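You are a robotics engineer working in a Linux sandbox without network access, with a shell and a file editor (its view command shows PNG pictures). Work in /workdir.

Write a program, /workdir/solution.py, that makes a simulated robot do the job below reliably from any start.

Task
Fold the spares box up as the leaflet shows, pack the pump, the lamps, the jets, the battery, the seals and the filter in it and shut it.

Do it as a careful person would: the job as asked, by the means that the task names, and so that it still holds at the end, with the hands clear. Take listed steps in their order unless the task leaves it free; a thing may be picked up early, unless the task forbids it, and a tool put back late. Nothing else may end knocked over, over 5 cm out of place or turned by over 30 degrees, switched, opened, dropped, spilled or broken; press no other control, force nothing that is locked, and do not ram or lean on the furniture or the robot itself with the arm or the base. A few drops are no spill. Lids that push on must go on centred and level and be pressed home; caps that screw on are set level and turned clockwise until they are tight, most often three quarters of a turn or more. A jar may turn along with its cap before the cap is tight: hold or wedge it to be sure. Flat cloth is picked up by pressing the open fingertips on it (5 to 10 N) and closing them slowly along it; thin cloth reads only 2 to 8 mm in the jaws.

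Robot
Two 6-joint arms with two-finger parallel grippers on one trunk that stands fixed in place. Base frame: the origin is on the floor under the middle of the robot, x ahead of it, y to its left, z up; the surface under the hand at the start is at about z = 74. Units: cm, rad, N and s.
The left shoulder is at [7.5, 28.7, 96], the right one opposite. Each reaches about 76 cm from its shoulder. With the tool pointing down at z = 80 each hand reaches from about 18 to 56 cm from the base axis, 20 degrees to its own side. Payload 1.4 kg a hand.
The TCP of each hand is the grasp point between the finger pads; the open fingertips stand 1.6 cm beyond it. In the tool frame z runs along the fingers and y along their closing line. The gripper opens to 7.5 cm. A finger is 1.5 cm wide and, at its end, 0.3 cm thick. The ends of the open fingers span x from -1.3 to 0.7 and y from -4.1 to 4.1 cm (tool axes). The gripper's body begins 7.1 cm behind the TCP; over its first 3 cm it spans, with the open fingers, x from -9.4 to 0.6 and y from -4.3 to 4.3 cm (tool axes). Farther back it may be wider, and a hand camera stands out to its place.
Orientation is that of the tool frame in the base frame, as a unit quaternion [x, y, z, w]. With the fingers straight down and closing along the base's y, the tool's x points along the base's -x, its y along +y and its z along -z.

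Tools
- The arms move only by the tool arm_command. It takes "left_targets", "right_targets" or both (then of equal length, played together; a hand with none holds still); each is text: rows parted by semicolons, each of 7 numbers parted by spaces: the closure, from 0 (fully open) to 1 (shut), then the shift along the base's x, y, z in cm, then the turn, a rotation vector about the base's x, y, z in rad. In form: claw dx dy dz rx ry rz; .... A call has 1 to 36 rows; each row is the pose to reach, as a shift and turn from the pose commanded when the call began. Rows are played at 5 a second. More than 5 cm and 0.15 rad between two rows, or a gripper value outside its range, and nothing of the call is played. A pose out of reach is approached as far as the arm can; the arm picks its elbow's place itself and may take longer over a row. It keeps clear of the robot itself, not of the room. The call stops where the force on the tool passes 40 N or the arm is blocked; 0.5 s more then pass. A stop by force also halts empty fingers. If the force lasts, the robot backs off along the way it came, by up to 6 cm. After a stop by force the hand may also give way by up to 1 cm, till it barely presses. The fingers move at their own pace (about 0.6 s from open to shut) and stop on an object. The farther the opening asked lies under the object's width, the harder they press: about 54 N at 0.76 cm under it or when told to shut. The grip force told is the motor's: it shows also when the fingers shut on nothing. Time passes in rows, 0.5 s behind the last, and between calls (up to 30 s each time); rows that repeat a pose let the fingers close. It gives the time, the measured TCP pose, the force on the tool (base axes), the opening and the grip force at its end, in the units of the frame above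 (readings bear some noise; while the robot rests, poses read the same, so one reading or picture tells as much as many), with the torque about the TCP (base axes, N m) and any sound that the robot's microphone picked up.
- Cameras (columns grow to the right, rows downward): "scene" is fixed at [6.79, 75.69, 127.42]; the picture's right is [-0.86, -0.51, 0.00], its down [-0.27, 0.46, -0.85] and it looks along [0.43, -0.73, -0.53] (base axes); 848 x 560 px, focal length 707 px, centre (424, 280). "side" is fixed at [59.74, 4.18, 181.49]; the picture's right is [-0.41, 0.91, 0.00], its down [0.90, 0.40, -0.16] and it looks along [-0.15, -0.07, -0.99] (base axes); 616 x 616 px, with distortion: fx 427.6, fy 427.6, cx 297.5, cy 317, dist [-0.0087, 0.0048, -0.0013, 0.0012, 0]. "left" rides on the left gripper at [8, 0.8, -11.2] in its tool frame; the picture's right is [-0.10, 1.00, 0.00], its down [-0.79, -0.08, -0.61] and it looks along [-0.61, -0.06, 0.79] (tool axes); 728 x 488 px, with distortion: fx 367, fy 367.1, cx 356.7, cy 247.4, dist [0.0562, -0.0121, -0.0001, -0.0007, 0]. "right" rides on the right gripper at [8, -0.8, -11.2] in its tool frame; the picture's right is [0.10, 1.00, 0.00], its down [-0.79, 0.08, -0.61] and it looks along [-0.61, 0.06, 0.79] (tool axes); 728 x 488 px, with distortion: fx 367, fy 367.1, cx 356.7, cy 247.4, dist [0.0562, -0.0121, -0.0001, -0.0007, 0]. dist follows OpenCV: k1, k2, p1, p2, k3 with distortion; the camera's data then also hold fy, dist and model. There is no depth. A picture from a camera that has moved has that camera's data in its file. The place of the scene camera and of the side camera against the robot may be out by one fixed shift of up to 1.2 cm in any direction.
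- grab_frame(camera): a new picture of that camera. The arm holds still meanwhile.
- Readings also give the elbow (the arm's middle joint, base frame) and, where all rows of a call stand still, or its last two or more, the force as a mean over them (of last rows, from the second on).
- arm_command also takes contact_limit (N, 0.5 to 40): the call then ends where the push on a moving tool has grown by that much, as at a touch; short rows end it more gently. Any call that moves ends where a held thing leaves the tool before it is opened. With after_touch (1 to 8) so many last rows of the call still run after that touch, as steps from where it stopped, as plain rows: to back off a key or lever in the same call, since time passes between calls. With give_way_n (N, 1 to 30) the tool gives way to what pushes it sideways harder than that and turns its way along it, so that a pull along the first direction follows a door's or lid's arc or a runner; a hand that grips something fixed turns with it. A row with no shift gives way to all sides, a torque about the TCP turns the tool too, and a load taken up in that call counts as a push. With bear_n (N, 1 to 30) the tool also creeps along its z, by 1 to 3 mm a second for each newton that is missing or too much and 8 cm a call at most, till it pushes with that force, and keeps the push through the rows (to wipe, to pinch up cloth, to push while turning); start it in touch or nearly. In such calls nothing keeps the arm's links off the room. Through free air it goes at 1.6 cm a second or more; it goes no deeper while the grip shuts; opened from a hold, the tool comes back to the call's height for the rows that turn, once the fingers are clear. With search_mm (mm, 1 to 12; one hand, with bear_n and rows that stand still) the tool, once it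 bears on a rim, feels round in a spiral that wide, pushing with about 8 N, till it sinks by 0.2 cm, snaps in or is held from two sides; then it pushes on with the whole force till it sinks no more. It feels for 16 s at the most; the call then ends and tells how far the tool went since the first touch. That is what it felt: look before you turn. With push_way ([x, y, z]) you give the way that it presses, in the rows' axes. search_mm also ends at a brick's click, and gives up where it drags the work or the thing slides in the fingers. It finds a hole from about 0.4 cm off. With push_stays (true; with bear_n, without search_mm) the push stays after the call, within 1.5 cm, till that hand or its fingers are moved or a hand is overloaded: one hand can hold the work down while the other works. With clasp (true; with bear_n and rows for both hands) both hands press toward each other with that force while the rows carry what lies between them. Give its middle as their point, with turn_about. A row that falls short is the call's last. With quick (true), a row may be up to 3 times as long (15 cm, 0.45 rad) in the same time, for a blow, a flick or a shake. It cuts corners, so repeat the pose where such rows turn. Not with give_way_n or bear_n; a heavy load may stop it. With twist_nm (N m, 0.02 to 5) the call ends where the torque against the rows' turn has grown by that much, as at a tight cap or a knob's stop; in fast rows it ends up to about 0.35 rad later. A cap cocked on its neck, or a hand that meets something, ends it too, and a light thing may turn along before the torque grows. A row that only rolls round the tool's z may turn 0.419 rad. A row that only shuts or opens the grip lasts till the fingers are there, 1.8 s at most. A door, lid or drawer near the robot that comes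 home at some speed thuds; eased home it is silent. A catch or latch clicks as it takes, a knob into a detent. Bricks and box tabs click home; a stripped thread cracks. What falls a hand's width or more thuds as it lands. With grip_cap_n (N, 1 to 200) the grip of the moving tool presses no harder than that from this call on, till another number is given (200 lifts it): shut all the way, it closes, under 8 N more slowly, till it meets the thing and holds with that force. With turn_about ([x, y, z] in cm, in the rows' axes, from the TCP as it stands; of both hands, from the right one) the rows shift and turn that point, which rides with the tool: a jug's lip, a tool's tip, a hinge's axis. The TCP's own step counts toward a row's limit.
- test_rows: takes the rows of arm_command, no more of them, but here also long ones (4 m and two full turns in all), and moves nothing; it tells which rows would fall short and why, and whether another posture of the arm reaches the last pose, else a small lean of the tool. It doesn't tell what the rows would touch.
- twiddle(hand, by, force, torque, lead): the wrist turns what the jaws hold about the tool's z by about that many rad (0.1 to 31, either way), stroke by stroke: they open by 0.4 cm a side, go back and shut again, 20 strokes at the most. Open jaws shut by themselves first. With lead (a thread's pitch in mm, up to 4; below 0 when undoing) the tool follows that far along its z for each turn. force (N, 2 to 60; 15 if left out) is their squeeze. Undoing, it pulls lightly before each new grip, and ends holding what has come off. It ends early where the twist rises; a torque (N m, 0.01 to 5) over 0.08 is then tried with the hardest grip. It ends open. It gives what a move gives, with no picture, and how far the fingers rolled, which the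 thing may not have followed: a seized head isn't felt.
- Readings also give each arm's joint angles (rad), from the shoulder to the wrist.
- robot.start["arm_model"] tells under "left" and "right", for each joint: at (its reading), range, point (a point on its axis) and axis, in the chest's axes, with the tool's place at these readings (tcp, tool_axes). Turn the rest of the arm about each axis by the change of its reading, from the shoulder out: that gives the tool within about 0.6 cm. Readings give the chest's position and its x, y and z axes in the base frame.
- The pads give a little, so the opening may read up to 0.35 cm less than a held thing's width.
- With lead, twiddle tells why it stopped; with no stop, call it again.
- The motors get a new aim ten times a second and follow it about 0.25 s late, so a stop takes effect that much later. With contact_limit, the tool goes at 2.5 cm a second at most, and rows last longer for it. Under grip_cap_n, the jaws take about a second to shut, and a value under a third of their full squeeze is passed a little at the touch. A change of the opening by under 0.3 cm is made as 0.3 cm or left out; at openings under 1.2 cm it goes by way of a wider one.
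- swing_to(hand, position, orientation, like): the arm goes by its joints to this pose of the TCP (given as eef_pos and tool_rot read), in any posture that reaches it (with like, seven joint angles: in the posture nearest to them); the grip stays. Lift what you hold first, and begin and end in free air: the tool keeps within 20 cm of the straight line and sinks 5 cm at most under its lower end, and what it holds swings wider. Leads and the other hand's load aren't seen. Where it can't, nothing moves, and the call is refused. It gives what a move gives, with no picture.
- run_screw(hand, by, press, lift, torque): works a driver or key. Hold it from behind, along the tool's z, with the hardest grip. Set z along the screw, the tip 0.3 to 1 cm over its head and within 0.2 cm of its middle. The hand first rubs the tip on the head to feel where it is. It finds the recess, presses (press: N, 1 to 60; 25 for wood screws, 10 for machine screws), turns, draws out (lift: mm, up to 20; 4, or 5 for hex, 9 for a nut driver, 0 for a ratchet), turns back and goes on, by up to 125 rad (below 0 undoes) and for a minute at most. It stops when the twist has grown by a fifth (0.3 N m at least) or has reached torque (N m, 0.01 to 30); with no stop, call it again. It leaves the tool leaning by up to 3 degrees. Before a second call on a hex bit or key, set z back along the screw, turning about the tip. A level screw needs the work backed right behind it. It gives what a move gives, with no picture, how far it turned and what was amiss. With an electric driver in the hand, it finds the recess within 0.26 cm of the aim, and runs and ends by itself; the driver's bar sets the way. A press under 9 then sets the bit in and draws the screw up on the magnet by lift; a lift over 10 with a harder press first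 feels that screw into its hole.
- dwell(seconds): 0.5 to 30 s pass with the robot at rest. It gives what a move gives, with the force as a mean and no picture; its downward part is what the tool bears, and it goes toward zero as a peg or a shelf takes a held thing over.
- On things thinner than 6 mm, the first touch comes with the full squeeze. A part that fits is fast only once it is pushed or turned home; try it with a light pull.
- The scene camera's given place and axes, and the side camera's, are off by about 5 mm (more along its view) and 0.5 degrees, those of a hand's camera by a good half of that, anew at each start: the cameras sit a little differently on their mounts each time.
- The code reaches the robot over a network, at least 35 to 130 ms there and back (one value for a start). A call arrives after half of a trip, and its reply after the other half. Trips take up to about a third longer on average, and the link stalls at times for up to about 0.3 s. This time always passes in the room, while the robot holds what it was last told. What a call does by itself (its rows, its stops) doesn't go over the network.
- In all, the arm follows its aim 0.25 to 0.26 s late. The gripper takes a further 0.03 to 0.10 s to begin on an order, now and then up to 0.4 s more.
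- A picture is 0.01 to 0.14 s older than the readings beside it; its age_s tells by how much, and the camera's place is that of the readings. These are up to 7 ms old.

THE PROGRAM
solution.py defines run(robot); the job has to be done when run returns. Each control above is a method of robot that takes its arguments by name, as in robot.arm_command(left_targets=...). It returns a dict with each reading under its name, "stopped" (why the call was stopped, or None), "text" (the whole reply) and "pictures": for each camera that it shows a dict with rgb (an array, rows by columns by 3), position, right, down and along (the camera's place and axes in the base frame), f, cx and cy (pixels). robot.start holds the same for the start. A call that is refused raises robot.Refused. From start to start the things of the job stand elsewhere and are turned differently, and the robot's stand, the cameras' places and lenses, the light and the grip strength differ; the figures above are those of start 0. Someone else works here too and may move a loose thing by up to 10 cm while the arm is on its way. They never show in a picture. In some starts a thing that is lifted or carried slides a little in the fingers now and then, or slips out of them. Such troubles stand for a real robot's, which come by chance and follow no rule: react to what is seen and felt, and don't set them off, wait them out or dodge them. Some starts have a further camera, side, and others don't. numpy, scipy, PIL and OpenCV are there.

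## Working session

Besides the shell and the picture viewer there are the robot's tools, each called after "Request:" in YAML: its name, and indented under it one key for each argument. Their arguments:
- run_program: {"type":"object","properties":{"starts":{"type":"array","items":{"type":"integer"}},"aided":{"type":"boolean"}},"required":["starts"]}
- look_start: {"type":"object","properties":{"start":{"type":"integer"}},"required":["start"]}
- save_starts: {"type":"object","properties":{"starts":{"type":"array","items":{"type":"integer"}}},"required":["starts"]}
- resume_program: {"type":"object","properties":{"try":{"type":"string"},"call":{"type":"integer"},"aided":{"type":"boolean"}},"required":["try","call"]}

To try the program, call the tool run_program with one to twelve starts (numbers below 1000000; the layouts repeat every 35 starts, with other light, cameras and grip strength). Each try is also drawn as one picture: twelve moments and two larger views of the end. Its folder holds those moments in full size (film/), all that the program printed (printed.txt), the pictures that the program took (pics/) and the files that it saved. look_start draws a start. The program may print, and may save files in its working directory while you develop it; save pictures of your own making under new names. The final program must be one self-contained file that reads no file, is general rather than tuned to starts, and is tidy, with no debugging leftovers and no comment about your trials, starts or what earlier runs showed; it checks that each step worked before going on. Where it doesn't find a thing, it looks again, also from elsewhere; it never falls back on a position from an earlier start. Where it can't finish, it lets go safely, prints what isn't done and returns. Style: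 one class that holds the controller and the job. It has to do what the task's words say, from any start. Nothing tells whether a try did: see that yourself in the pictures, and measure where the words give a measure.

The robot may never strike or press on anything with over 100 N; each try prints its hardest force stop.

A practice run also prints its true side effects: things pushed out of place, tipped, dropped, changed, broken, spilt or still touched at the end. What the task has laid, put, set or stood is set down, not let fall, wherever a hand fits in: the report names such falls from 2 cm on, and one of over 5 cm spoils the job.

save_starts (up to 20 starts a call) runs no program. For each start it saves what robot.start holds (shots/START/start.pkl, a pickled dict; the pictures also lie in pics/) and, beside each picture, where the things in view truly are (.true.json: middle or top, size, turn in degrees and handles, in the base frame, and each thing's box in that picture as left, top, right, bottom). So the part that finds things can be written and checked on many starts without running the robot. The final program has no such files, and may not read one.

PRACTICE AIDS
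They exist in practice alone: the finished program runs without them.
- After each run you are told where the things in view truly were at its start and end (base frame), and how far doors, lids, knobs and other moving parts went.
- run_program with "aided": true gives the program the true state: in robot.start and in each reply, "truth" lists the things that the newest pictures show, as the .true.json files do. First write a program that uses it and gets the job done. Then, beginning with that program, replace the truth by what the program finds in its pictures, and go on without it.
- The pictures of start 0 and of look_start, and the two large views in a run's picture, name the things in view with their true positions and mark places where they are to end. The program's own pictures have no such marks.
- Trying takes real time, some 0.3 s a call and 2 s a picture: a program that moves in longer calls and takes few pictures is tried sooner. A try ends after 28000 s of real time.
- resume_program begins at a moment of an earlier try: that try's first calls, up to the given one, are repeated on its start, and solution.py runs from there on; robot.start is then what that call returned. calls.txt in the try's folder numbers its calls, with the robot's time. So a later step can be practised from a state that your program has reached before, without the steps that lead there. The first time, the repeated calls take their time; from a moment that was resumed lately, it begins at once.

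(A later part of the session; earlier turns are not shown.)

Request:
run_program:
  starts: [126,106,107,109,110,112,113,115,116,118,120,121]
  aided: true

```text
start 126: the program ran to its end; ended at 1308 s after 805 calls; force stops 1, the hardest at 40 N; side effects: none; picture: runs/132_start126/film.png
truly, at the start (base frame, cm): spares box middle [50.1, 5.8, 74.1], turned 32.0 degrees; pump middle [56.8, 52.5, 75.0], turned 44.0 degrees; spares box inside top [50.0, 5.9, 74.3], turned 32.0 degrees; lamps middle [46.1, 55.1, 74.8], turned -157.0 degrees; jets middle [64.9, 43.3, 74.9], turned -146.0 degrees; battery middle [74.1, -18.4, 75.0], turned -34.0 degrees; seals middle [50.3, -24.4, 74.8], turned -28.0 degrees; filter middle [71.6, 4.3, 75.0], turned -101.0 degrees; spares box left side middle [39.3, -1.1, 74.1], turned to 0.0 degrees (shut 90.0, open 0.0); spares box left back ear middle [33.6, 8.0, 74.1], turned to 0.0 degrees (shut 90.0, open 0.0); spares box left front ear middle [45.1, -10.2, 74.1], turned to -0.0 degrees (shut 90.0, open 0.0); spares box left lid wing middle [28.7, 17.6, 74.1], turned to 0.0 degrees (shut 90.0, open 0.0); spares box back wall middle [44.3, 14.9, 74.1], turned to -0.0 degrees (shut 90.0, open 0.0); spares box lid flap middle [33.5, 31.9, 74.1], turned to 0.0 degrees (shut 90.0, open 0.0); spares box front wall middle [55.9, -3.4, 74.1], turned to -0.0 degrees (shut 90.0, open 0.0); spares box lid middle [38.8, 23.6, 74.1], turned to -0.0 degrees (shut 90.0, open 0.0)
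truly, at the end (base frame, cm): spares box middle [40.7, -1.8, 74.1], turned -5.0 degrees; pump middle [36.2, 3.8, 75.3], turned 176.0 degrees; spares box inside top [40.7, -1.6, 74.3], turned -5.0 degrees; lamps middle [42.0, 2.3, 75.1], turned 87.0 degrees; jets middle [47.0, 2.0, 75.2], turned 86.0 degrees; battery middle [35.0, -3.5, 75.3], turned 85.0 degrees; seals middle [40.6, -5.1, 75.1], turned 84.0 degrees; filter middle [46.9, -3.8, 75.3], turned 86.0 degrees; spares box wall top middle [40.0, -9.6, 79.5], turned to 84.8 degrees (shut 90.0, open 0.0); spares box left front ear middle [32.8, -9.0, 76.8], turned to 89.6 degrees (shut 90.0, open 0.0); spares box front wall middle [40.0, -9.9, 76.8], turned to 89.5 degrees (shut 90.0, open 0.0); spares box inner wall middle [40.0, -9.2, 76.9], turned to 94.4 degrees (shut 90.0, open 0.0); spares box left back ear middle [34.1, 6.7, 76.8], turned to 89.5 degrees (shut 90.0, open 0.0); spares box lid flap middle [40.1, -8.7, 76.6], turned to 85.1 degrees (shut 90.0, open 0.0); spares box back wall middle [41.3, 6.5, 76.8], turned to 87.7 degrees (shut 90.0, open 0.0); spares box right front ear middle [47.2, -10.2, 76.8], turned to 89.6 degrees (shut 90.0, open 0.0)
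truly, parts that move: spares box left side turns from 90 (shut) to 0 (open) degrees: 0 at the start, 0 to 144.2 on the way, 89.7 at the end; spares box left back ear turns from 90 (shut) to 0 (open) degrees: 0 at the start, -18.2 to 152.6 on the way, 89.5 at the end; spares box left front ear turns from 90 (shut) to 0 (open) degrees: -0 at the start, -17.9 to 152.1 on the way, 89.6 at the end; spares box left lid wing turns from 90 (shut) to 0 (open) degrees: 0 at the start, 0 to 149.6 on the way, 88.1 at the end; spares box back wall turns from 90 (shut) to 0 (open) degrees: -0 at the start, -3.7 to 90.5 on the way, 87.7 at the end; spares box lid flap turns from 90 (shut) to 0 (open) degrees: 0 at the start, -0.1 to 124.9 on the way, 85.1 at the end; spares box front wall turns from 90 (shut) to 0 (open) degrees: -0 at the start, -0 to 90.5 on the way, 89.5 at the end; spares box lid turns from 90 (shut) to 0 (open) degrees: -0 at the start, -0.4 to 94.7 on the way, 94.7 at the end

start 106: the program ran to its end; ended at 1205 s after 732 calls; force stops 1, the hardest at 40 N; side effects: none; picture: runs/132_start106/film.png
truly, at the start (base frame, cm): spares box middle [43.8, -1.6, 74.1], turned -2.0 degrees; pump middle [28.2, 37.2, 75.0], turned -70.0 degrees; spares box inside top [43.8, -1.4, 74.3], turned -2.0 degrees; lamps middle [46.8, 40.8, 74.8], turned -29.0 degrees; jets middle [59.1, 39.3, 74.9], turned 72.0 degrees; battery middle [61.9, -29.0, 75.0], turned 51.0 degrees; seals middle [38.8, -30.8, 74.8], turned 42.0 degrees; filter middle [52.6, -46.6, 75.0], turned -42.0 degrees; spares box left lid wing middle [32.9, 20.3, 74.1], turned to 0.0 degrees (shut 90.0, open 0.0); spares box lid middle [44.6, 19.5, 74.1], turned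 to 0.0 degrees (shut 90.0, open 0.0); spares box left back ear middle [31.4, 9.7, 74.1], turned to 0.0 degrees (shut 90.0, open 0.0); spares box back wall middle [44.2, 9.2, 74.1], turned to -0.0 degrees (shut 90.0, open 0.0); spares box lid flap middle [45.0, 29.4, 74.1], turned to 0.0 degrees (shut 90.0, open 0.0); spares box left side middle [31.0, -1.1, 74.1], turned to 0.0 degrees (shut 90.0, open 0.0); spares box right lid wing middle [56.4, 19.4, 74.1], turned to 0.0 degrees (shut 90.0, open 0.0); spares box right back ear middle [57.0, 8.6, 74.1], turned to 0.0 degrees (shut 90.0, open 0.0)
truly, at the end (base frame, cm): spares box middle [38.8, -0.9, 74.1], turned -5.0 degrees; pump middle [34.2, 3.7, 75.3], turned 176.0 degrees; spares box inside top [38.8, -0.8, 74.3], turned -5.0 degrees; lamps middle [40.4, 3.0, 75.1], turned -94.0 degrees; jets middle [45.4, 2.0, 75.2], turned 84.0 degrees; battery middle [33.5, -1.9, 75.3], turned 84.0 degrees; seals middle [39.1, -3.9, 75.1], turned 85.0 degrees; spares box wall top middle [38.1, -8.8, 79.5], turned to 84.2 degrees (shut 90.0, open 0.0); spares box left front ear middle [30.9, -8.1, 76.8], turned to 89.6 degrees (shut 90.0, open 0.0); spares box front wall middle [38.1, -9.1, 76.8], turned to 89.5 degrees (shut 90.0, open 0.0); spares box left back ear middle [32.3, 7.5, 76.8], turned to 89.5 degrees (shut 90.0, open 0.0); spares box inner wall middle [38.1, -8.4, 76.9], turned to 95.0 degrees (shut 90.0, open 0.0); spares box lid flap middle [38.2, -7.9, 76.6], turned to 85.1 degrees (shut 90.0, open 0.0); spares box back wall middle [39.6, 7.3, 76.8], turned to 87.7 degrees (shut 90.0, open 0.0); spares box right front ear middle [45.3, -9.4, 76.8], turned to 89.6 degrees (shut 90.0, open 0.0); spares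 box right back ear middle [46.7, 6.2, 76.8], turned to 89.5 degrees (shut 90.0, open 0.0)
truly, parts that move: spares box left lid wing turns from 90 (shut) to 0 (open) degrees: 0 at the start, 0 to 145 on the way, 88.1 at the end; spares box lid turns from 90 (shut) to 0 (open) degrees: 0 at the start, -1.2 to 94.8 on the way, 94.7 at the end; spares box left back ear turns from 90 (shut) to 0 (open) degrees: 0 at the start, -18.1 to 152.3 on the way, 89.5 at the end; spares box back wall turns from 90 (shut) to 0 (open) degrees: -0 at the start, -2.2 to 90.5 on the way, 87.7 at the end; spares box lid flap turns from 90 (shut) to 0 (open) degrees: 0 at the start, 0 to 126.9 on the way, 85.1 at the end; spares box left side turns from 90 (shut) to 0 (open) degrees: 0 at the start, 0 to 144.1 on the way, 89.7 at the end; spares box right lid wing turns from 90 (shut) to 0 (open) degrees: 0 at the start, 0 to 151.9 on the way, 89.1 at the end; spares box right back ear turns from 90 (shut) to 0 (open) degrees: 0 at the start, -27.8 to 151.5 on the way, 89.5 at the end

start 107: the program ran to its end; ended at 1165 s after 695 calls; force stops 2, the hardest at 40 N; side effects: none; picture: runs/132_start107/film.png
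truly, at the start (base frame, cm): spares box middle [43.8, -3.7, 74.1], turned 0.0 degrees; pump middle [40.6, 38.2, 75.0], turned 5.0 degrees; spares box inside top [43.8, -3.6, 74.3], turned 0.0 degrees; lamps middle [55.5, 42.6, 74.8], turned -56.0 degrees; jets middle [56.5, 31.5, 74.9], turned 2.0 degrees; battery middle [28.3, -22.7, 75.0], turned -9.0 degrees; seals middle [66.7, -32.0, 74.8], turned -116.0 degrees; filter middle [39.8, -29.4, 75.0], turned 48.0 degrees; spares box left lid wing middle [32.1, 17.8, 74.1], turned to 0.0 degrees (shut 90.0, open 0.0); spares box lid middle [43.8, 17.4, 74.1], turned to 0.0 degrees (shut 90.0, open 0.0); spares box left back ear middle [31.0, 7.1, 74.1], turned to 0.0 degrees (shut 90.0, open 0.0); spares box lid flap middle [43.9, 27.3, 74.1], turned to 0.0 degrees (shut 90.0, open 0.0); spares box back wall middle [43.8, 7.1, 74.1], turned to -0.0 degrees (shut 90.0, open 0.0); spares box right lid wing middle [55.6, 17.7, 74.1], turned to 0.0 degrees (shut 90.0, open 0.0); spares box left side middle [31.0, -3.7, 74.1], turned to 0.0 degrees (shut 90.0, open 0.0); spares box right back ear middle [56.6, 7.0, 74.1], turned to 0.0 degrees (shut 90.0, open 0.0)
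truly, at the end (base frame, cm): spares box middle [39.1, -1.1, 74.1], turned -6.0 degrees; spares box inside top [39.1, -1.0, 74.3], turned -6.0 degrees; lamps middle [40.9, 2.7, 75.1], turned 85.0 degrees; jets middle [45.9, 2.6, 75.2], turned -95.0 degrees; battery middle [33.7, -2.7, 75.3], turned 84.0 degrees; seals middle [39.2, -4.4, 75.1], turned -96.0 degrees; filter middle [44.7, -5.6, 75.3], turned 83.0 degrees; spares box wall top middle [38.3, -9.0, 79.5], turned to 85.5 degrees (shut 90.0, open 0.0); spares box left front ear middle [31.1, -8.2, 76.8], turned to 89.6 degrees (shut 90.0, open 0.0); spares box front wall middle [38.3, -9.3, 76.8], turned to 89.5 degrees (shut 90.0, open 0.0); spares box inner wall middle [38.3, -8.6, 76.9], turned to 93.7 degrees (shut 90.0, open 0.0); spares box left back ear middle [32.7, 7.4, 76.8], turned to 89.5 degrees (shut 90.0, open 0.0); spares box lid flap middle [38.4, -8.1, 76.6], turned to 85.1 degrees (shut 90.0, open 0.0); spares box back wall middle [39.9, 7.1, 76.8], turned to 87.8 degrees (shut 90.0, open 0.0); spares box right front ear middle [45.5, -9.6, 76.8], turned to 89.6 degrees (shut 90.0, open 0.0); spares box lid middle [39.1, -0.4, 79.1], turned to 94.7 degrees (shut 90.0, open 0.0)
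truly, parts that move: spares box left lid wing turns from 90 (shut) to 0 (open) degrees: 0 at the start, 0 to 149.2 on the way, 88.1 at the end; spares box lid turns from 90 (shut) to 0 (open) degrees: 0 at the start, -0.5 to 94.7 on the way, 94.7 at the end; spares box left back ear turns from 90 (shut) to 0 (open) degrees: 0 at the start, -18.1 to 152.5 on the way, 89.5 at the end; spares box lid flap turns from 90 (shut) to 0 (open) degrees: 0 at the start, -0.1 to 126.3 on the way, 85.1 at the end; spares box back wall turns from 90 (shut) to 0 (open) degrees: -0 at the start, -1.6 to 90.5 on the way, 87.8 at the end; spares box right lid wing turns from 90 (shut) to 0 (open) degrees: 0 at the start, 0 to 152.6 on the way, 89.5 at the end; spares box left side turns from 90 (shut) to 0 (open) degrees: 0 at the start, 0 to 144.1 on the way, 90.2 at the end; spares box right back ear turns from 90 (shut) to 0 (open) degrees: 0 at the start, -28 to 152.2 on the way, 89.5 at the end

start 109: the program ran to its end; ended at 1189 s after 686 calls; force stops 0; side effects: none; picture: runs/132_start109/film.png
truly, at the start (base frame, cm): spares box middle [47.5, 1.4, 74.1], turned -35.0 degrees; pump middle [36.8, 29.2, 75.0], turned -128.0 degrees; spares box inside top [47.6, 1.6, 74.3], turned -35.0 degrees; lamps middle [52.3, 40.0, 74.8], turned 10.0 degrees; jets middle [70.5, 52.1, 74.9], turned -178.0 degrees; battery middle [48.9, -38.0, 75.0], turned -58.0 degrees; seals middle [35.1, -21.3, 74.8], turned -89.0 degrees; filter middle [50.6, -28.8, 75.0], turned 84.0 degrees; spares box left front ear middle [30.9, -0.2, 74.1], turned to -0.0 degrees (shut 90.0, open 0.0); spares box inner wall middle [38.0, -12.4, 74.1], turned to -0.0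 degrees (shut 90.0, open 0.0); spares box wall top middle [39.7, -9.9, 74.1], turned to -0.0 degrees (shut 90.0, open 0.0); spares box front wall middle [41.4, -7.5, 74.1], turned to -0.0 degrees (shut 90.0, open 0.0); spares box left back ear middle [43.1, 17.6, 74.1], turned to 0.0 degrees (shut 90.0, open 0.0); spares box left side middle [37.0, 8.7, 74.1], turned to 0.0 degrees (shut 90.0, open 0.0); spares box left lid wing middle [50.0, 25.8, 74.1], turned to 0.0 degrees (shut 90.0, open 0.0); spares box right front ear middle [52.0, -14.7, 74.1], turned to -0.0 degrees (shut 90.0, open 0.0)
truly, at the end (base frame, cm): spares box middle [39.1, -0.6, 74.1], turned -4.0 degrees; spares box inside top [39.1, -0.4, 74.3], turned -4.0 degrees; spares box wall top middle [38.5, -8.4, 79.5], turned to 85.0 degrees (shut 90.0, open 0.0); spares box front wall middle [38.5, -8.8, 76.8], turned to 89.5 degrees (shut 90.0, open 0.0); spares box inner wall middle [38.5, -8.1, 76.9], turned to 94.2 degrees (shut 90.0, open 0.0); spares box left back ear middle [32.5, 7.8, 76.8], turned to 89.6 degrees (shut 90.0, open 0.0); spares box lid flap middle [38.6, -7.6, 76.6], turned to 85.1 degrees (shut 90.0, open 0.0); spares box back wall middle [39.7, 7.6, 76.8], turned to 87.7 degrees (shut 90.0, open 0.0); spares box lid middle [39.1, 0.1, 79.1], turned to 94.7 degrees (shut 90.0, open 0.0); spares box left side middle [29.0, 0.2, 76.8], turned to 89.7 degrees (shut 90.0, open 0.0); spares box left lid wing middle [29.4, 0.6, 77.1], turned to 88.1 degrees (shut 90.0, open 0.0); spares box right side middle [49.2, -1.4, 76.8], turned to 89.7 degrees (shut 90.0, open 0.0); spares box right lid wing middle [48.8, -0.9, 77.1], turned to 88.9 degrees (shut 90.0, open 0.0)
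truly, parts that move: spares box left front ear turns from 90 (shut) to 0 (open) degrees: -0 at the start, -16.4 to 152.1 on the way, 89.6 at the end; spares box inner wall turns from 90 (shut) to 0 (open) degrees: -0 at the start, -0.1 to 108.8 on the way, 94.2 at the end; spares box wall top turns from 90 (shut) to 0 (open) degrees: -0 at the start, -0.1 to 97.7 on the way, 85 at the end; spares box front wall turns from 90 (shut) to 0 (open) degrees: -0 at the start, -0 to 90.5 on the way, 89.5 at the end; spares box left back ear turns from 90 (shut) to 0 (open) degrees: 0 at the start, -16.6 to 152.3 on the way, 89.6 at the end; spares box left side turns from 90 (shut) to 0 (open) degrees: 0 at the start, 0 to 143.5 on the way, 89.7 at the end; spares box left lid wing turns from 90 (shut) to 0 (open) degrees: 0 at the start, 0 to 145 on the way, 88.1 at the end; spares box right front ear turns from 90 (shut) to 0 (open) degrees: -0 at the start, -27.6 to 150.1 on the way, 89.6 at the end

start 110: the program ran to its end; ended at 1375 s after 876 calls; force stops 0; side effects: none; picture: runs/132_start110/film.png
truly, at the start (base frame, cm): spares box middle [53.3, 1.2, 74.1], turned 17.0 degrees; pump middle [41.5, 40.4, 75.0], turned -34.0 degrees; spares box inside top [53.2, 1.4, 74.3], turned 17.0 degrees; lamps middle [68.2, 32.3, 74.8], turned -108.0 degrees; jets middle [29.6, 23.7, 74.9], turned -93.0 degrees; battery middle [57.2, -28.2, 75.0], turned 148.0 degrees; seals middle [53.6, -40.5, 74.8], turned -74.0 degrees; filter middle [70.4, -23.6, 75.0], turned -177.0 degrees; spares box left lid wing middle [35.8, 18.3, 74.1], turned to 0.0 degrees (shut 90.0, open 0.0); spares box left back ear middle [37.9, 7.8, 74.1], turned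 to 0.0 degrees (shut 90.0, open 0.0); spares box lid middle [47.1, 21.4, 74.1], turned to 0.0 degrees (shut 90.0, open 0.0); spares box back wall middle [50.1, 11.6, 74.1], turned to -0.0 degrees (shut 90.0, open 0.0); spares box lid flap middle [44.2, 30.9, 74.1], turned to 0.0 degrees (shut 90.0, open 0.0); spares box left side middle [41.0, -2.5, 74.1], turned to 0.0 degrees (shut 90.0, open 0.0); spares box right lid wing middle [58.3, 25.2, 74.1], turned to 0.0 degrees (shut 90.0, open 0.0); spares box right back ear middle [62.4, 15.2, 74.1], turned to 0.0 degrees (shut 90.0, open 0.0)
truly, at the end (base frame, cm): spares box middle [38.4, 0.0, 74.1], turned -5.0 degrees; pump middle [34.3, 5.0, 75.3], turned 175.0 degrees; spares box inside top [38.4, 0.1, 74.3], turned -5.0 degrees; lamps middle [41.1, 3.3, 75.1], turned -95.0 degrees; jets middle [44.2, -2.9, 75.2], turned 85.0 degrees; battery middle [33.0, -1.5, 75.3], turned -96.0 degrees; seals middle [38.5, -3.9, 75.1], turned -95.0 degrees; filter middle [47.4, -32.0, 75.0], turned 177.0 degrees; spares box lid flap middle [40.5, 23.8, 89.3], turned to 58.7 degrees (shut 90.0, open 0.0); spares box left lid wing middle [30.2, 18.0, 84.1], turned to 86.5 degrees (shut 90.0, open 0.0); spares box lid middle [40.0, 18.1, 82.3], turned to -0.3 degrees (shut 90.0, open 0.0); spares box right front ear middle [44.9, -8.5, 76.8], turned to 89.6 degrees (shut 90.0, open 0.0); spares box wall top middle [37.7, -7.9, 79.5], turned to 82.8 degrees (shut 90.0, open 0.0); spares box front wall middle [37.7, -8.2, 76.8], turned to 89.5 degrees (shut 90.0, open 0.0); spares box inner wall middle [37.7, -7.5, 76.9], turned to 96.3 degrees (shut 90.0, open 0.0); spares box right lid wing middle [49.6, 16.2, 84.1], turned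 to 89.1 degrees (shut 90.0, open 0.0)
truly, parts that move: spares box left lid wing turns from 90 (shut) to 0 (open) degrees: 0 at the start, 0 to 145.7 on the way, 86.5 at the end; spares box left back ear turns from 90 (shut) to 0 (open) degrees: 0 at the start, -14.5 to 151.9 on the way, 88.7 at the end; spares box lid turns from 90 (shut) to 0 (open) degrees: 0 at the start, -0.9 to 12.9 on the way, -0.3 at the end; spares box back wall turns from 90 (shut) to 0 (open) degrees: -0 at the start, -2.2 to 90.5 on the way, 39.2 at the end; spares box lid flap turns from 90 (shut) to 0 (open) degrees: 0 at the start, 0 to 102.7 on the way, 58.7 at the end; spares box left side turns from 90 (shut) to 0 (open) degrees: 0 at the start, 0 to 142.8 on the way, 89.2 at the end; spares box right lid wing turns from 90 (shut) to 0 (open) degrees: 0 at the start, 0 to 150.8 on the way, 89.1 at the end; spares box right back ear turns from 90 (shut) to 0 (open) degrees: 0 at the start, -27.8 to 152.6 on the way, 89.1 at the end
Once more, since the filter doesn't get into the box.
ution.py", line 2002, in pack
    raise Unfinished(f"the {name} doesn't get into the box")
<run_path>.Unfinished: the filter doesn't get into the box

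start 112: the program ran to its end; ended at 1114 s after 648 calls; force stops 0; side effects: none; picture: runs/132_start112/film.png
truly, at the start (base frame, cm): spares box middle [44.3, -2.1, 74.1], turned -2.0 degrees; pump middle [69.5, 34.5, 75.0], turned 91.0 degrees; spares box inside top [44.4, -2.0, 74.3], turned -2.0 degrees; lamps middle [42.2, 38.2, 74.8], turned -5.0 degrees; jets middle [31.4, 35.5, 74.9], turned 61.0 degrees; battery middle [64.8, -42.8, 75.0], turned 40.0 degrees; seals middle [53.4, -44.2, 74.8], turned 135.0 degrees; filter middle [45.1, -30.4, 75.0], turned 163.0 degrees; spares box left back ear middle [32.0, 9.1, 74.1], turned to 0.0 degrees (shut 90.0, open 0.0); spares box left lid wing middle [33.5, 19.8, 74.1], turned to 0.0 degrees (shut 90.0, open 0.0); spares box left side middle [31.5, -1.6, 74.1], turned to 0.0 degrees (shut 90.0, open 0.0); spares box back wall middle [44.8, 8.7, 74.1], turned to -0.0 degrees (shut 90.0, open 0.0); spares box lid middle [45.2, 19.0, 74.1], turned to 0.0 degrees (shut 90.0, open 0.0); spares box lid flap middle [45.6, 28.8, 74.1], turned to 0.0 degrees (shut 90.0, open 0.0); spares box left front ear middle [31.1, -12.4, 74.1], turned to -0.0 degrees (shut 90.0, open 0.0); spares box right back ear middle [57.6, 8.1, 74.1], turned to 0.0 degrees (shut 90.0, open 0.0)
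truly, at the end (base frame, cm): spares box middle [40.2, -0.2, 74.1], turned -5.0 degrees; pump middle [36.0, 5.1, 75.3], turned -4.0 degrees; spares box inside top [40.2, 0.0, 74.3], turned -5.0 degrees; lamps middle [41.8, 3.2, 75.1], turned -95.0 degrees; jets middle [46.8, 3.5, 75.2], turned -95.0 degrees; filter middle [45.7, -4.6, 75.3], turned -95.0 degrees; spares box wall top middle [39.5, -8.0, 79.5], turned to 85.1 degrees (shut 90.0, open 0.0); spares box left back ear middle [33.6, 8.2, 76.8], turned to 89.5 degrees (shut 90.0, open 0.0); spares box front wall middle [39.5, -8.3, 76.8], turned to 89.5 degrees (shut 90.0, open 0.0); spares box inner wall middle [39.5, -7.6, 76.9], turned to 94.1 degrees (shut 90.0, open 0.0); spares box back wall middle [40.9, 8.1, 76.8], turned to 87.7 degrees (shut 90.0, open 0.0); spares box lid flap middle [39.6, -7.2, 76.6], turned to 85.1 degrees (shut 90.0, open 0.0); spares box right back ear middle [48.0, 7.0, 76.8], turned to 89.5 degrees (shut 90.0, open 0.0); spares box left lid wing middle [30.5, 1.1, 77.1], turned to 88.1 degrees (shut 90.0, open 0.0); spares box lid middle [40.2, 0.5, 79.1], turned to 94.7 degrees (shut 90.0, open 0.0); spares box left side middle [30.1, 0.7, 76.8], turned to 90.1 degrees (shut 90.0, open 0.0)
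truly, parts that move: spares box left back ear turns from 90 (shut) to 0 (open) degrees: 0 at the start, -20 to 152.5 on the way, 89.5 at the end; spares box left lid wing turns from 90 (shut) to 0 (open) degrees: 0 at the start, 0 to 149.4 on the way, 88.1 at the end; spares box left side turns from 90 (shut) to 0 (open) degrees: 0 at the start, 0 to 144.9 on the way, 90.1 at the end; spares box back wall turns from 90 (shut) to 0 (open) degrees: -0 at the start, -3.5 to 90.5 on the way, 87.7 at the end; spares box lid turns from 90 (shut) to 0 (open) degrees: 0 at the start, -0.4 to 94.7 on the way, 94.7 at the end; spares box lid flap turns from 90 (shut) to 0 (open) degrees: 0 at the start, 0 to 126.3 on the way, 85.1 at the end; spares box left front ear turns from 90 (shut) to 0 (open) degrees: -0 at the start, -19.8 to 151.4 on the way, 89.6 at the end; spares box right back ear turns from 90 (shut) to 0 (open) degrees: 0 at the start, -24.8 to 151.9 on the way, 89.5 at the end

start 113: the program ran to its end; ended at 1209 s after 738 calls; force stops 0; side effects: none; picture: runs/132_start113/film.png
truly, at the start (base frame, cm): spares box middle [45.0, -8.5, 74.1], turned 45.0 degrees; pump middle [35.8, 27.3, 75.0], turned -117.0 degrees; spares box inside top [44.9, -8.4, 74.3], turned 45.0 degrees; lamps middle [57.7, 23.5, 74.8], turned 148.0 degrees; jets middle [55.0, 43.0, 74.9], turned 149.0 degrees; battery middle [36.5, -42.8, 75.0], turned 2.0 degrees; seals middle [36.7, -34.8, 74.8], turned -116.0 degrees; filter middle [51.2, -32.6, 75.0], turned 167.0 degrees; spares box left front ear middle [43.6, -25.2, 74.1], turned to -0.0 degrees (shut 90.0, open 0.0); spares box right lid wing middle [38.1, 14.9, 74.1], turned to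 0.0 degrees (shut 90.0, open 0.0); spares box left side middle [35.9, -17.6, 74.1], turned to 0.0 degrees (shut 90.0, open 0.0); spares box lid flap middle [23.0, 13.3, 74.1], turned to 0.0 degrees (shut 90.0, open 0.0)
truly, at the end (base frame, cm): spares box middle [39.5, -0.5, 74.1], turned -5.0 degrees; pump middle [34.9, 5.0, 75.3], turned -5.0 degrees; spares box inside top [39.6, -0.4, 74.3], turned -5.0 degrees; lamps middle [40.9, 2.8, 75.1], turned 85.0 degrees; jets middle [45.6, 2.4, 75.2], turned 85.0 degrees; battery middle [34.1, -3.0, 75.3], turned 85.0 degrees; seals middle [39.9, -4.1, 75.1], turned -95.0 degrees; filter middle [45.3, -4.6, 75.3], turned -95.0 degrees; spares box wall top middle [38.9, -8.4, 79.5], turned to 84.4 degrees (shut 90.0, open 0.0); spares box left back ear middle [33.0, 7.9, 76.8], turned to 89.5 degrees (shut 90.0, open 0.0); spares box left front ear middle [31.7, -7.8, 76.8], turned to 89.6 degrees (shut 90.0, open 0.0); spares box front wall middle [38.9, -8.7, 76.8], turned to 89.5 degrees (shut 90.0, open 0.0); spares box back wall middle [40.2, 7.7, 76.8], turned to 87.7 degrees (shut 90.0, open 0.0); spares box inner wall middle [38.9, -8.0, 76.9], turned to 94.8 degrees (shut 90.0, open 0.0); spares box lid flap middle [39.0, -7.5, 76.6], turned to 85.1 degrees (shut 90.0, open 0.0); spares box right front ear middle [46.1, -8.9, 76.7], turned to 89.6 degrees (shut 90.0, open 0.0)
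truly, parts that move: spares box left front ear turns from 90 (shut) to 0 (open) degrees: -0 at the start, -21.8 to 152 on the way, 89.6 at the end; spares box right lid wing turns from 90 (shut) to 0 (open) degrees: 0 at the start, 0 to 150.4 on the way, 88.3 at the end; spares box left side turns from 90 (shut) to 0 (open) degrees: 0 at the start, 0 to 145.6 on the way, 89.7 at the end; spares box lid flap turns from 90 (shut) to 0 (open) degrees: 0 at the start, -0.1 to 117.4 on the way, 85.1 at the end; spares box left back ear turns from 90 (shut) to 0 (open) degrees: 0 at the start, -22.1 to 152.6 on the way, 89.5 at the end; spares box lid turns from 90 (shut) to 0 (open) degrees: -0 at the start, -0.9 to 94.7 on the way, 94.7 at the end; spares box front wall turns from 90 (shut) to 0 (open) degrees: -0 at the start, -0 to 90.4 on the way, 89.5 at the end; spares box wall top turns from 90 (shut) to 0 (open) degrees: -0 at the start, -0.3 to 97.1 on the way, 84.4 at the end

start 115: the program ran to its end; ended at 1194 s after 726 calls; force stops 2, the hardest at 40 N; side effects: none; picture: runs/132_start115/film.png
truly, at the start (base frame, cm): spares box middle [34.9, 1.3, 74.1], turned -9.0 degrees; pump middle [64.8, 42.1, 75.0], turned -92.0 degrees; spares box inside top [34.9, 1.5, 74.3], turned -9.0 degrees; lamps middle [21.8, 36.0, 74.8], turned 100.0 degrees; jets middle [48.6, 41.2, 74.9], turned -56.0 degrees; battery middle [47.7, -23.5, 75.0], turned -49.0 degrees; seals middle [22.6, -26.4, 74.8], turned 124.0 degrees; filter middle [32.2, -39.1, 75.0], turned -131.0 degrees; spares box front wall middle [33.2, -9.4, 74.1], turned to -0.0 degrees (shut 90.0, open 0.0); spares box lid middle [38.1, 22.2, 74.1], turned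 to 0.0 degrees (shut 90.0, open 0.0); spares box wall top middle [32.8, -12.3, 74.1], turned to -0.0 degrees (shut 90.0, open 0.0); spares box inner wall middle [32.4, -15.2, 74.1], turned to -0.0 degrees (shut 90.0, open 0.0); spares box lid flap middle [39.6, 31.9, 74.1], turned to 0.0 degrees (shut 90.0, open 0.0); spares box left front ear middle [20.6, -7.4, 74.1], turned to -0.0 degrees (shut 90.0, open 0.0); spares box left lid wing middle [26.5, 24.3, 74.1], turned to 0.0 degrees (shut 90.0, open 0.0); spares box right lid wing middle [49.7, 20.8, 74.1], turned to 0.0 degrees (shut 90.0, open 0.0)
truly, at the end (base frame, cm): spares box middle [38.8, -0.4, 74.1], turned -5.0 degrees; pump middle [34.6, 4.3, 75.3], turned 175.0 degrees; spares box inside top [38.8, -0.3, 74.3], turned -5.0 degrees; lamps middle [40.5, 3.6, 75.1], turned 86.0 degrees; jets middle [45.5, 2.8, 75.2], turned 85.0 degrees; battery middle [33.3, -2.0, 75.3], turned 85.0 degrees; seals middle [38.9, -4.1, 75.1], turned -94.0 degrees; filter middle [44.2, -4.7, 75.3], turned -95.0 degrees; spares box wall top middle [38.1, -8.2, 79.5], turned to 84.3 degrees (shut 90.0, open 0.0); spares box left front ear middle [30.9, -7.6, 76.8], turned to 89.6 degrees (shut 90.0, open 0.0); spares box front wall middle [38.1, -8.6, 76.8], turned to 89.5 degrees (shut 90.0, open 0.0); spares box inner wall middle [38.2, -7.9, 76.9], turned to 94.9 degrees (shut 90.0, open 0.0); spares box left back ear middle [32.3, 8.0, 76.8], turned to 89.5 degrees (shut 90.0, open 0.0); spares box lid flap middle [38.2, -7.4, 76.6], turned to 85.1 degrees (shut 90.0, open 0.0); spares box back wall middle [39.5, 7.8, 76.8], turned to 87.7 degrees (shut 90.0, open 0.0); spares box right front ear middle [45.3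, -8.8, 76.8], turned to 89.6 degrees (shut 90.0, open 0.0)
truly, parts that move: spares box front wall turns from 90 (shut) to 0 (open) degrees: -0 at the start, -0 to 90.5 on the way, 89.5 at the end; spares box lid turns from 90 (shut) to 0 (open) degrees: 0 at the start, -0.4 to 94.8 on the way, 94.7 at the end; spares box wall top turns from 90 (shut) to 0 (open) degrees: -0 at the start, -0 to 97.6 on the way, 84.3 at the end; spares box inner wall turns from 90 (shut) to 0 (open) degrees: -0 at the start, -0 to 109.3 on the way, 94.9 at the end; spares box lid flap turns from 90 (shut) to 0 (open) degrees: 0 at the start, 0 to 124.4 on the way, 85.1 at the end; spares box left front ear turns from 90 (shut) to 0 (open) degrees: -0 at the start, -15 to 151.9 on the way, 89.6 at the end; spares box left lid wing turns from 90 (shut) to 0 (open) degrees: 0 at the start, 0 to 149 on the way, 88.1 at the end; spares box right lid wing turns from 90 (shut) to 0 (open) degrees: 0 at the start, 0 to 150.7 on the way, 88.4 at the end

start 116: the program ran to its end; ended at 1185 s after 727 calls; force stops 4, the hardest at 40 N; side effects: none; picture: runs/132_start116/film.png
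truly, at the start (base frame, cm): spares box middle [29.1, -7.5, 74.1], turned 7.0 degrees; pump middle [45.1, 24.3, 75.0], turned -166.0 degrees; spares box inside top [29.1, -7.3, 74.3], turned 7.0 degrees; lamps middle [22.7, 38.8, 74.8], turned 55.0 degrees; jets middle [58.3, 34.9, 74.9], turned 174.0 degrees; battery middle [51.0, -43.9, 75.0], turned 166.0 degrees; seals middle [43.0, -37.2, 74.8], turned 58.0 degrees; filter middle [36.9, -30.6, 75.0], turned 169.0 degrees; spares box back wall middle [27.9, 3.3, 74.1], turned to -0.0 degrees (shut 90.0, open 0.0); spares box lid middle [26.7, 13.5, 74.1], turned to 0.0 degrees (shut 90.0, open 0.0); spares box right back ear middle [40.6, 4.7, 74.1], turned to 0.0 degrees (shut 90.0, open 0.0); spares box right lid wing middle [38.4, 15.2, 74.1], turned to 0.0 degrees (shut 90.0, open 0.0); spares box front wall middle [30.4, -18.3, 74.1], turned to -0.0 degrees (shut 90.0, open 0.0); spares box wall top middle [30.7, -21.2, 74.1], turned to -0.0 degrees (shut 90.0, open 0.0); spares box inner wall middle [31.1, -24.1, 74.1], turned to -0.0 degrees (shut 90.0, open 0.0); spares box lid flap middle [25.6, 23.3, 74.1], turned to 0.0 degrees (shut 90.0, open 0.0)
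truly, at the end (base frame, cm): spares box middle [38.6, 0.4, 74.1], turned -4.0 degrees; pump middle [34.1, 5.5, 75.3], turned -3.0 degrees; spares box inside top [38.7, 0.5, 74.3], turned -4.0 degrees; lamps middle [40.2, 3.9, 75.1], turned -94.0 degrees; jets middle [45.1, 3.7, 75.2], turned 87.0 degrees; battery middle [33.3, -1.9, 75.3], turned -93.0 degrees; seals middle [39.2, -3.4, 75.1], turned 87.0 degrees; filter middle [44.4, -3.6, 75.3], turned -93.0 degrees; spares box left back ear middle [32.0, 8.7, 76.8], turned to 89.5 degrees (shut 90.0, open 0.0); spares box wall top middle [38.1, -7.5, 79.5], turned to 86.8 degrees (shut 90.0, open 0.0); spares box back wall middle [39.2, 8.6, 76.8], turned to 87.7 degrees (shut 90.0, open 0.0); spares box left front ear middle [30.9, -7.0, 76.8], turned to 89.6 degrees (shut 90.0, open 0.0); spares box front wall middle [38.1, -7.8, 76.8], turned to 89.5 degrees (shut 90.0, open 0.0); spares box inner wall middle [38.1, -7.1, 76.9], turned to 92.4 degrees (shut 90.0, open 0.0); spares box lid flap middle [38.2, -6.6, 76.6], turned to 85.0 degrees (shut 90.0, open 0.0); spares box right back ear middle [46.4, 7.7, 76.8], turned to 89.5 degrees (shut 90.0, open 0.0)
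truly, parts that move: spares box back wall turns from 90 (shut) to 0 (open) degrees: -0 at the start, -2.8 to 90.5 on the way, 87.7 at the end; spares box lid turns from 90 (shut) to 0 (open) degrees: 0 at the start, -0.3 to 94.8 on the way, 94.7 at the end; spares box right back ear turns from 90 (shut) to 0 (open) degrees: 0 at the start, -29.2 to 152.1 on the way, 89.5 at the end; spares box right lid wing turns from 90 (shut) to 0 (open) degrees: 0 at the start, -0.4 to 150.9 on the way, 88.2 at the end; spares box front wall turns from 90 (shut) to 0 (open) degrees: -0 at the start, -0 to 90.5 on the way, 89.5 at the end; spares box wall top turns from 90 (shut) to 0 (open) degrees: -0 at the start, -0.3 to 97.3 on the way, 86.8 at the end; spares box inner wall turns from 90 (shut) to 0 (open) degrees: -0 at the start, -0.1 to 100.4 on the way, 92.4 at the end; spares box lid flap turns from 90 (shut) to 0 (open) degrees: 0 at the start, -0.2 to 118.6 on the way, 85 at the end

start 118: the program ran to its end; ended at 1238 s after 774 calls; force stops 1, the hardest at 40 N; side effects: none; picture: runs/132_start118/film.png
truly, at the start (base frame, cm): spares box middle [42.3, 7.0, 74.1], turned 169.0 degrees; pump middle [40.3, 34.5, 75.0], turned -91.0 degrees; spares box inside top [42.3, 6.8, 74.3], turned 169.0 degrees; lamps middle [45.3, 53.0, 74.8], turned 16.0 degrees; jets middle [64.5, 32.0, 74.9], turned 118.0 degrees; battery middle [68.8, -25.7, 75.0], turned 88.0 degrees; seals middle [49.5, -30.5, 74.8], turned -8.0 degrees; filter middle [33.7, -35.0, 75.0], turned 140.0 degrees; spares box right lid wing middle [26.7, -11.8, 74.1], turned to 0.0 degrees (shut 90.0, open 0.0); spares box lid middle [38.3, -13.7, 74.1], turned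 to 0.0 degrees (shut 90.0, open 0.0); spares box right back ear middle [27.7, -1.1, 74.1], turned to 0.0 degrees (shut 90.0, open 0.0); spares box back wall middle [40.2, -3.6, 74.1], turned to -0.0 degrees (shut 90.0, open 0.0); spares box lid flap middle [36.4, -23.4, 74.1], turned to 0.0 degrees (shut 90.0, open 0.0); spares box left lid wing middle [49.7, -16.3, 74.1], turned to 0.0 degrees (shut 90.0, open 0.0); spares box right side middle [29.7, 9.5, 74.1], turned to -0.0 degrees (shut 90.0, open 0.0); spares box left back ear middle [52.8, -6.0, 74.1], turned to 0.0 degrees (shut 90.0, open 0.0)
truly, at the end (base frame, cm): spares box middle [39.7, 1.1, 74.1], turned -175.0 degrees; spares box inside top [39.7, 0.9, 74.3], turned -175.0 degrees; lamps middle [40.6, 3.7, 75.1], turned -84.0 degrees; jets middle [45.5, 4.8, 75.2], turned -84.0 degrees; battery middle [34.7, -2.5, 75.3], turned 94.0 degrees; seals middle [40.8, -2.9, 75.1], turned 95.0 degrees; filter middle [46.1, -2.9, 75.3], turned -85.0 degrees; spares box wall top middle [38.9, 8.9, 79.5], turned to 84.7 degrees (shut 90.0, open 0.0); spares box right back ear middle [33.2, -7.4, 76.8], turned to 89.5 degrees (shut 90.0, open 0.0); spares box right front ear middle [31.7, 8.2, 76.8], turned to 89.6 degrees (shut 90.0, open 0.0); spares box front wall middle [38.9, 9.2, 76.8], turned to 89.5 degrees (shut 90.0, open 0.0); spares box inner wall middle [38.9, 8.5, 76.9], turned to 94.5 degrees (shut 90.0, open 0.0); spares box back wall middle [40.4, -7.1, 76.8], turned to 87.8 degrees (shut 90.0, open 0.0); spares box lid flap middle [39.0, 8.1, 76.6], turned to 85.1 degrees (shut 90.0, open 0.0); spares box left front ear middle [46.1, 9.6, 76.8], turned to 89.6 degrees (shut 90.0, open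 0.0); spares box left back ear middle [47.6, -6.0, 76.8], turned to 89.5 degrees (shut 90.0, open 0.0)
truly, parts that move: spares box right lid wing turns from 90 (shut) to 0 (open) degrees: 0 at the start, 0 to 149.9 on the way, 88.2 at the end; spares box lid turns from 90 (shut) to 0 (open) degrees: 0 at the start, -0.6 to 94.7 on the way, 94.7 at the end; spares box right back ear turns from 90 (shut) to 0 (open) degrees: 0 at the start, -19.6 to 152.9 on the way, 89.5 at the end; spares box back wall turns from 90 (shut) to 0 (open) degrees: -0 at the start, -2.6 to 90.5 on the way, 87.8 at the end; spares box lid flap turns from 90 (shut) to 0 (open) degrees: 0 at the start, -0.1 to 123.7 on the way, 85.1 at the end; spares box left lid wing turns from 90 (shut) to 0 (open) degrees: 0 at the start, 0 to 151.7 on the way, 89 at the end; spares box right side turns from 90 (shut) to 0 (open) degrees: -0 at the start, -0 to 144.6 on the way, 89.7 at the end; spares box left back ear turns from 90 (shut) to 0 (open) degrees: 0 at the start, -29.6 to 153.4 on the way, 89.5 at the end

start 120: the program ran to its end; ended at 1153 s after 712 calls; force stops 3, the hardest at 40 N; side effects: none; picture: runs/132_start120/film.png
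truly, at the start (base frame, cm): spares box middle [36.3, -16.5, 74.1], turned -2.0 degrees; pump middle [34.2, 37.2, 75.0], turned -132.0 degrees; spares box inside top [36.3, -16.4, 74.3], turned -2.0 degrees; lamps middle [24.3, 40.3, 74.8], turned 9.0 degrees; jets middle [31.0, 23.4, 74.9], turned 63.0 degrees; battery middle [23.9, -46.6, 75.0], turned -16.0 degrees; seals middle [22.5, -38.4, 74.8], turned -88.0 degrees; filter middle [39.3, -45.5, 75.0], turned -149.0 degrees; spares box front wall middle [35.8, -27.3, 74.1], turned to -0.0 degrees (shut 90.0, open 0.0); spares box wall top middle [35.7, -30.3, 74.1], turned to -0.0 degrees (shut 90.0, open 0.0); spares box inner wall middle [35.6, -33.3, 74.1], turned to -0.0 degrees (shut 90.0, open 0.0); spares box right front ear middle [48.6, -27.8, 74.1], turned to -0.0 degrees (shut 90.0, open 0.0); spares box left front ear middle [23.0, -26.7, 74.1], turned to -0.0 degrees (shut 90.0, open 0.0); spares box right side middle [49.1, -17.1, 74.1], turned to 0.0 degrees (shut 90.0, open 0.0); spares box left side middle [23.5, -16.0, 74.1], turned to 0.0 degrees (shut 90.0, open 0.0); spares box back wall middle [36.7, -5.7, 74.1], turned to -0.0 degrees (shut 90.0, open 0.0)
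truly, at the end (base frame, cm): spares box middle [39.2, -1.4, 74.1], turned -4.0 degrees; spares box inside top [39.2, -1.2, 74.3], turned -4.0 degrees; lamps middle [39.9, 1.9, 75.1], turned -94.0 degrees; jets middle [45.6, 2.4, 75.2], turned -94.0 degrees; battery middle [33.7, -4.2, 75.3], turned 86.0 degrees; seals middle [39.4, -4.8, 75.1], turned 85.0 degrees; filter middle [44.8, -5.4, 75.3], turned -95.0 degrees; spares box wall top middle [38.6, -9.2, 79.5], turned to 83.2 degrees (shut 90.0, open 0.0); spares box left front ear middle [31.4, -8.7, 76.8], turned to 89.6 degrees (shut 90.0, open 0.0); spares box left back ear middle [32.5, 7.0, 76.8], turned to 89.5 degrees (shut 90.0, open 0.0); spares box front wall middle [38.5, -9.6, 76.8], turned to 89.5 degrees (shut 90.0, open 0.0); spares box inner wall middle [38.6, -8.9, 76.9], turned to 96.0 degrees (shut 90.0, open 0.0); spares box back wall middle [39.8, 6.8, 76.8], turned to 87.8 degrees (shut 90.0, open 0.0); spares box lid flap middle [38.6, -8.4, 76.6], turned to 85.1 degrees (shut 90.0, open 0.0); spares box right front ear middle [45.7, -9.8, 76.8], turned to 89.6 degrees (shut 90.0, open 0.0); spares box right back ear middle [46.9, 5.9, 76.8], turned to 89.5 degrees (shut 90.0, open 0.0)
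truly, parts that move: spares box front wall turns from 90 (shut) to 0 (open) degrees: -0 at the start, -0 to 90.5 on the way, 89.5 at the end; spares box wall top turns from 90 (shut) to 0 (open) degrees: -0 at the start, -0.4 to 97.4 on the way, 83.2 at the end; spares box inner wall turns from 90 (shut) to 0 (open) degrees: -0 at the start, -0.5 to 110.4 on the way, 96 at the end; spares box right front ear turns from 90 (shut) to 0 (open) degrees: -0 at the start, -27.8 to 146.5 on the way, 89.6 at the end; spares box left front ear turns from 90 (shut) to 0 (open) degrees: -0 at the start, -20.1 to 152.3 on the way, 89.6 at the end; spares box right side turns from 90 (shut) to 0 (open) degrees: 0 at the start, 0 to 148.3 on the way, 90.8 at the end; spares box left side turns from 90 (shut) to 0 (open) degrees: 0 at the start, 0 to 145 on the way, 89.7 at the end; spares box back wall turns from 90 (shut) to 0 (open) degrees: -0 at the start, -1.6 to 90.5 on the way, 87.8 at the end

start 121: the program ran to its end; ended at 1134 s after 711 calls; force stops 2, the hardest at 40 N; side effects: none; picture: runs/132_start121/film.png
truly, at the start (base frame, cm): spares box middle [33.6, -18.3, 74.1], turned -17.0 degrees; pump middle [45.3, 26.5, 75.0], turned 17.0 degrees; spares box inside top [33.6, -18.2, 74.3], turned -17.0 degrees; lamps middle [31.6, 33.5, 74.8], turned -118.0 degrees; jets middle [40.2, 37.7, 74.9], turned 167.0 degrees; battery middle [36.6, -54.6, 75.0], turned 119.0 degrees; seals middle [27.1, -48.7, 74.8], turned -176.0 degrees; filter middle [58.1, -25.8, 75.0], turned -165.0 degrees; spares box front wall middle [30.3, -28.7, 74.1], turned to -0.0 degrees (shut 90.0, open 0.0); spares box wall top middle [29.4, -31.5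, 74.1], turned to -0.0 degrees (shut 90.0, open 0.0); spares box inner wall middle [28.5, -34.3, 74.1], turned to -0.0 degrees (shut 90.0, open 0.0); spares box left front ear middle [18.1, -24.8, 74.1], turned to -0.0 degrees (shut 90.0, open 0.0); spares box left side middle [21.3, -14.5, 74.1], turned to 0.0 degrees (shut 90.0, open 0.0); spares box right front ear middle [42.5, -32.4, 74.1], turned to -0.0 degrees (shut 90.0, open 0.0); spares box right side middle [45.8, -22.2, 74.1], turned to 0.0 degrees (shut 90.0, open 0.0); spares box back wall middle [36.8, -8.0, 74.1], turned to -0.0 degrees (shut 90.0, open 0.0)
truly, at the end (base frame, cm): spares box middle [38.5, -0.8, 74.1], turned -5.0 degrees; pump middle [34.2, 3.9, 75.3], turned -4.0 degrees; spares box inside top [38.5, -0.6, 74.3], turned -5.0 degrees; lamps middle [40.2, 3.6, 75.1], turned 86.0 degrees; seals middle [38.8, -4.2, 75.1], turned -94.0 degrees; filter middle [44.2, -4.7, 75.3], turned -95.0 degrees; spares box wall top middle [37.9, -8.6, 79.5], turned to 84.0 degrees (shut 90.0, open 0.0); spares box left front ear middle [30.7, -8.0, 76.8], turned to 89.6 degrees (shut 90.0, open 0.0); spares box front wall middle [37.9, -9.0, 76.8], turned to 89.5 degrees (shut 90.0, open 0.0); spares box left back ear middle [31.9, 7.6, 76.8], turned to 89.5 degrees (shut 90.0, open 0.0); spares box inner wall middle [37.9, -8.2, 76.9], turned to 95.2 degrees (shut 90.0, open 0.0); spares box lid flap middle [38.0, -7.8, 76.6], turned to 85.1 degrees (shut 90.0, open 0.0); spares box back wall middle [39.2, 7.4, 76.8], turned to 87.8 degrees (shut 90.0, open 0.0); spares box right front ear middle [45.1, -9.2, 76.8], turned to 89.6 degrees (shut 90.0, open 0.0); spares box right back ear middle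 [46.3, 6.4, 76.8], turned to 89.5 degrees (shut 90.0, open 0.0); spares box lid middle [38.6, -0.1, 79.1], turned to 94.7 degrees (shut 90.0, open 0.0)
truly, parts that move: spares box front wall turns from 90 (shut) to 0 (open) degrees: -0 at the start, -0 to 90.5 on the way, 89.5 at the end; spares box wall top turns from 90 (shut) to 0 (open) degrees: -0 at the start, -0.4 to 97.3 on the way, 84 at the end; spares box inner wall turns from 90 (shut) to 0 (open) degrees: -0 at the start, -0.6 to 109.5 on the way, 95.2 at the end; spares box left front ear turns from 90 (shut) to 0 (open) degrees: -0 at the start, -17.6 to 152.2 on the way, 89.6 at the end; spares box left side turns from 90 (shut) to 0 (open) degrees: 0 at the start, 0 to 144 on the way, 89.7 at the end; spares box right front ear turns from 90 (shut) to 0 (open) degrees: -0 at the start, -27.5 to 151.7 on the way, 89.6 at the end; spares box right side turns from 90 (shut) to 0 (open) degrees: 0 at the start, 0 to 147.6 on the way, 90.2 at the end; spares box back wall turns from 90 (shut) to 0 (open) degrees: -0 at the start, -4.5 to 90.5 on the way, 87.8 at the end
```

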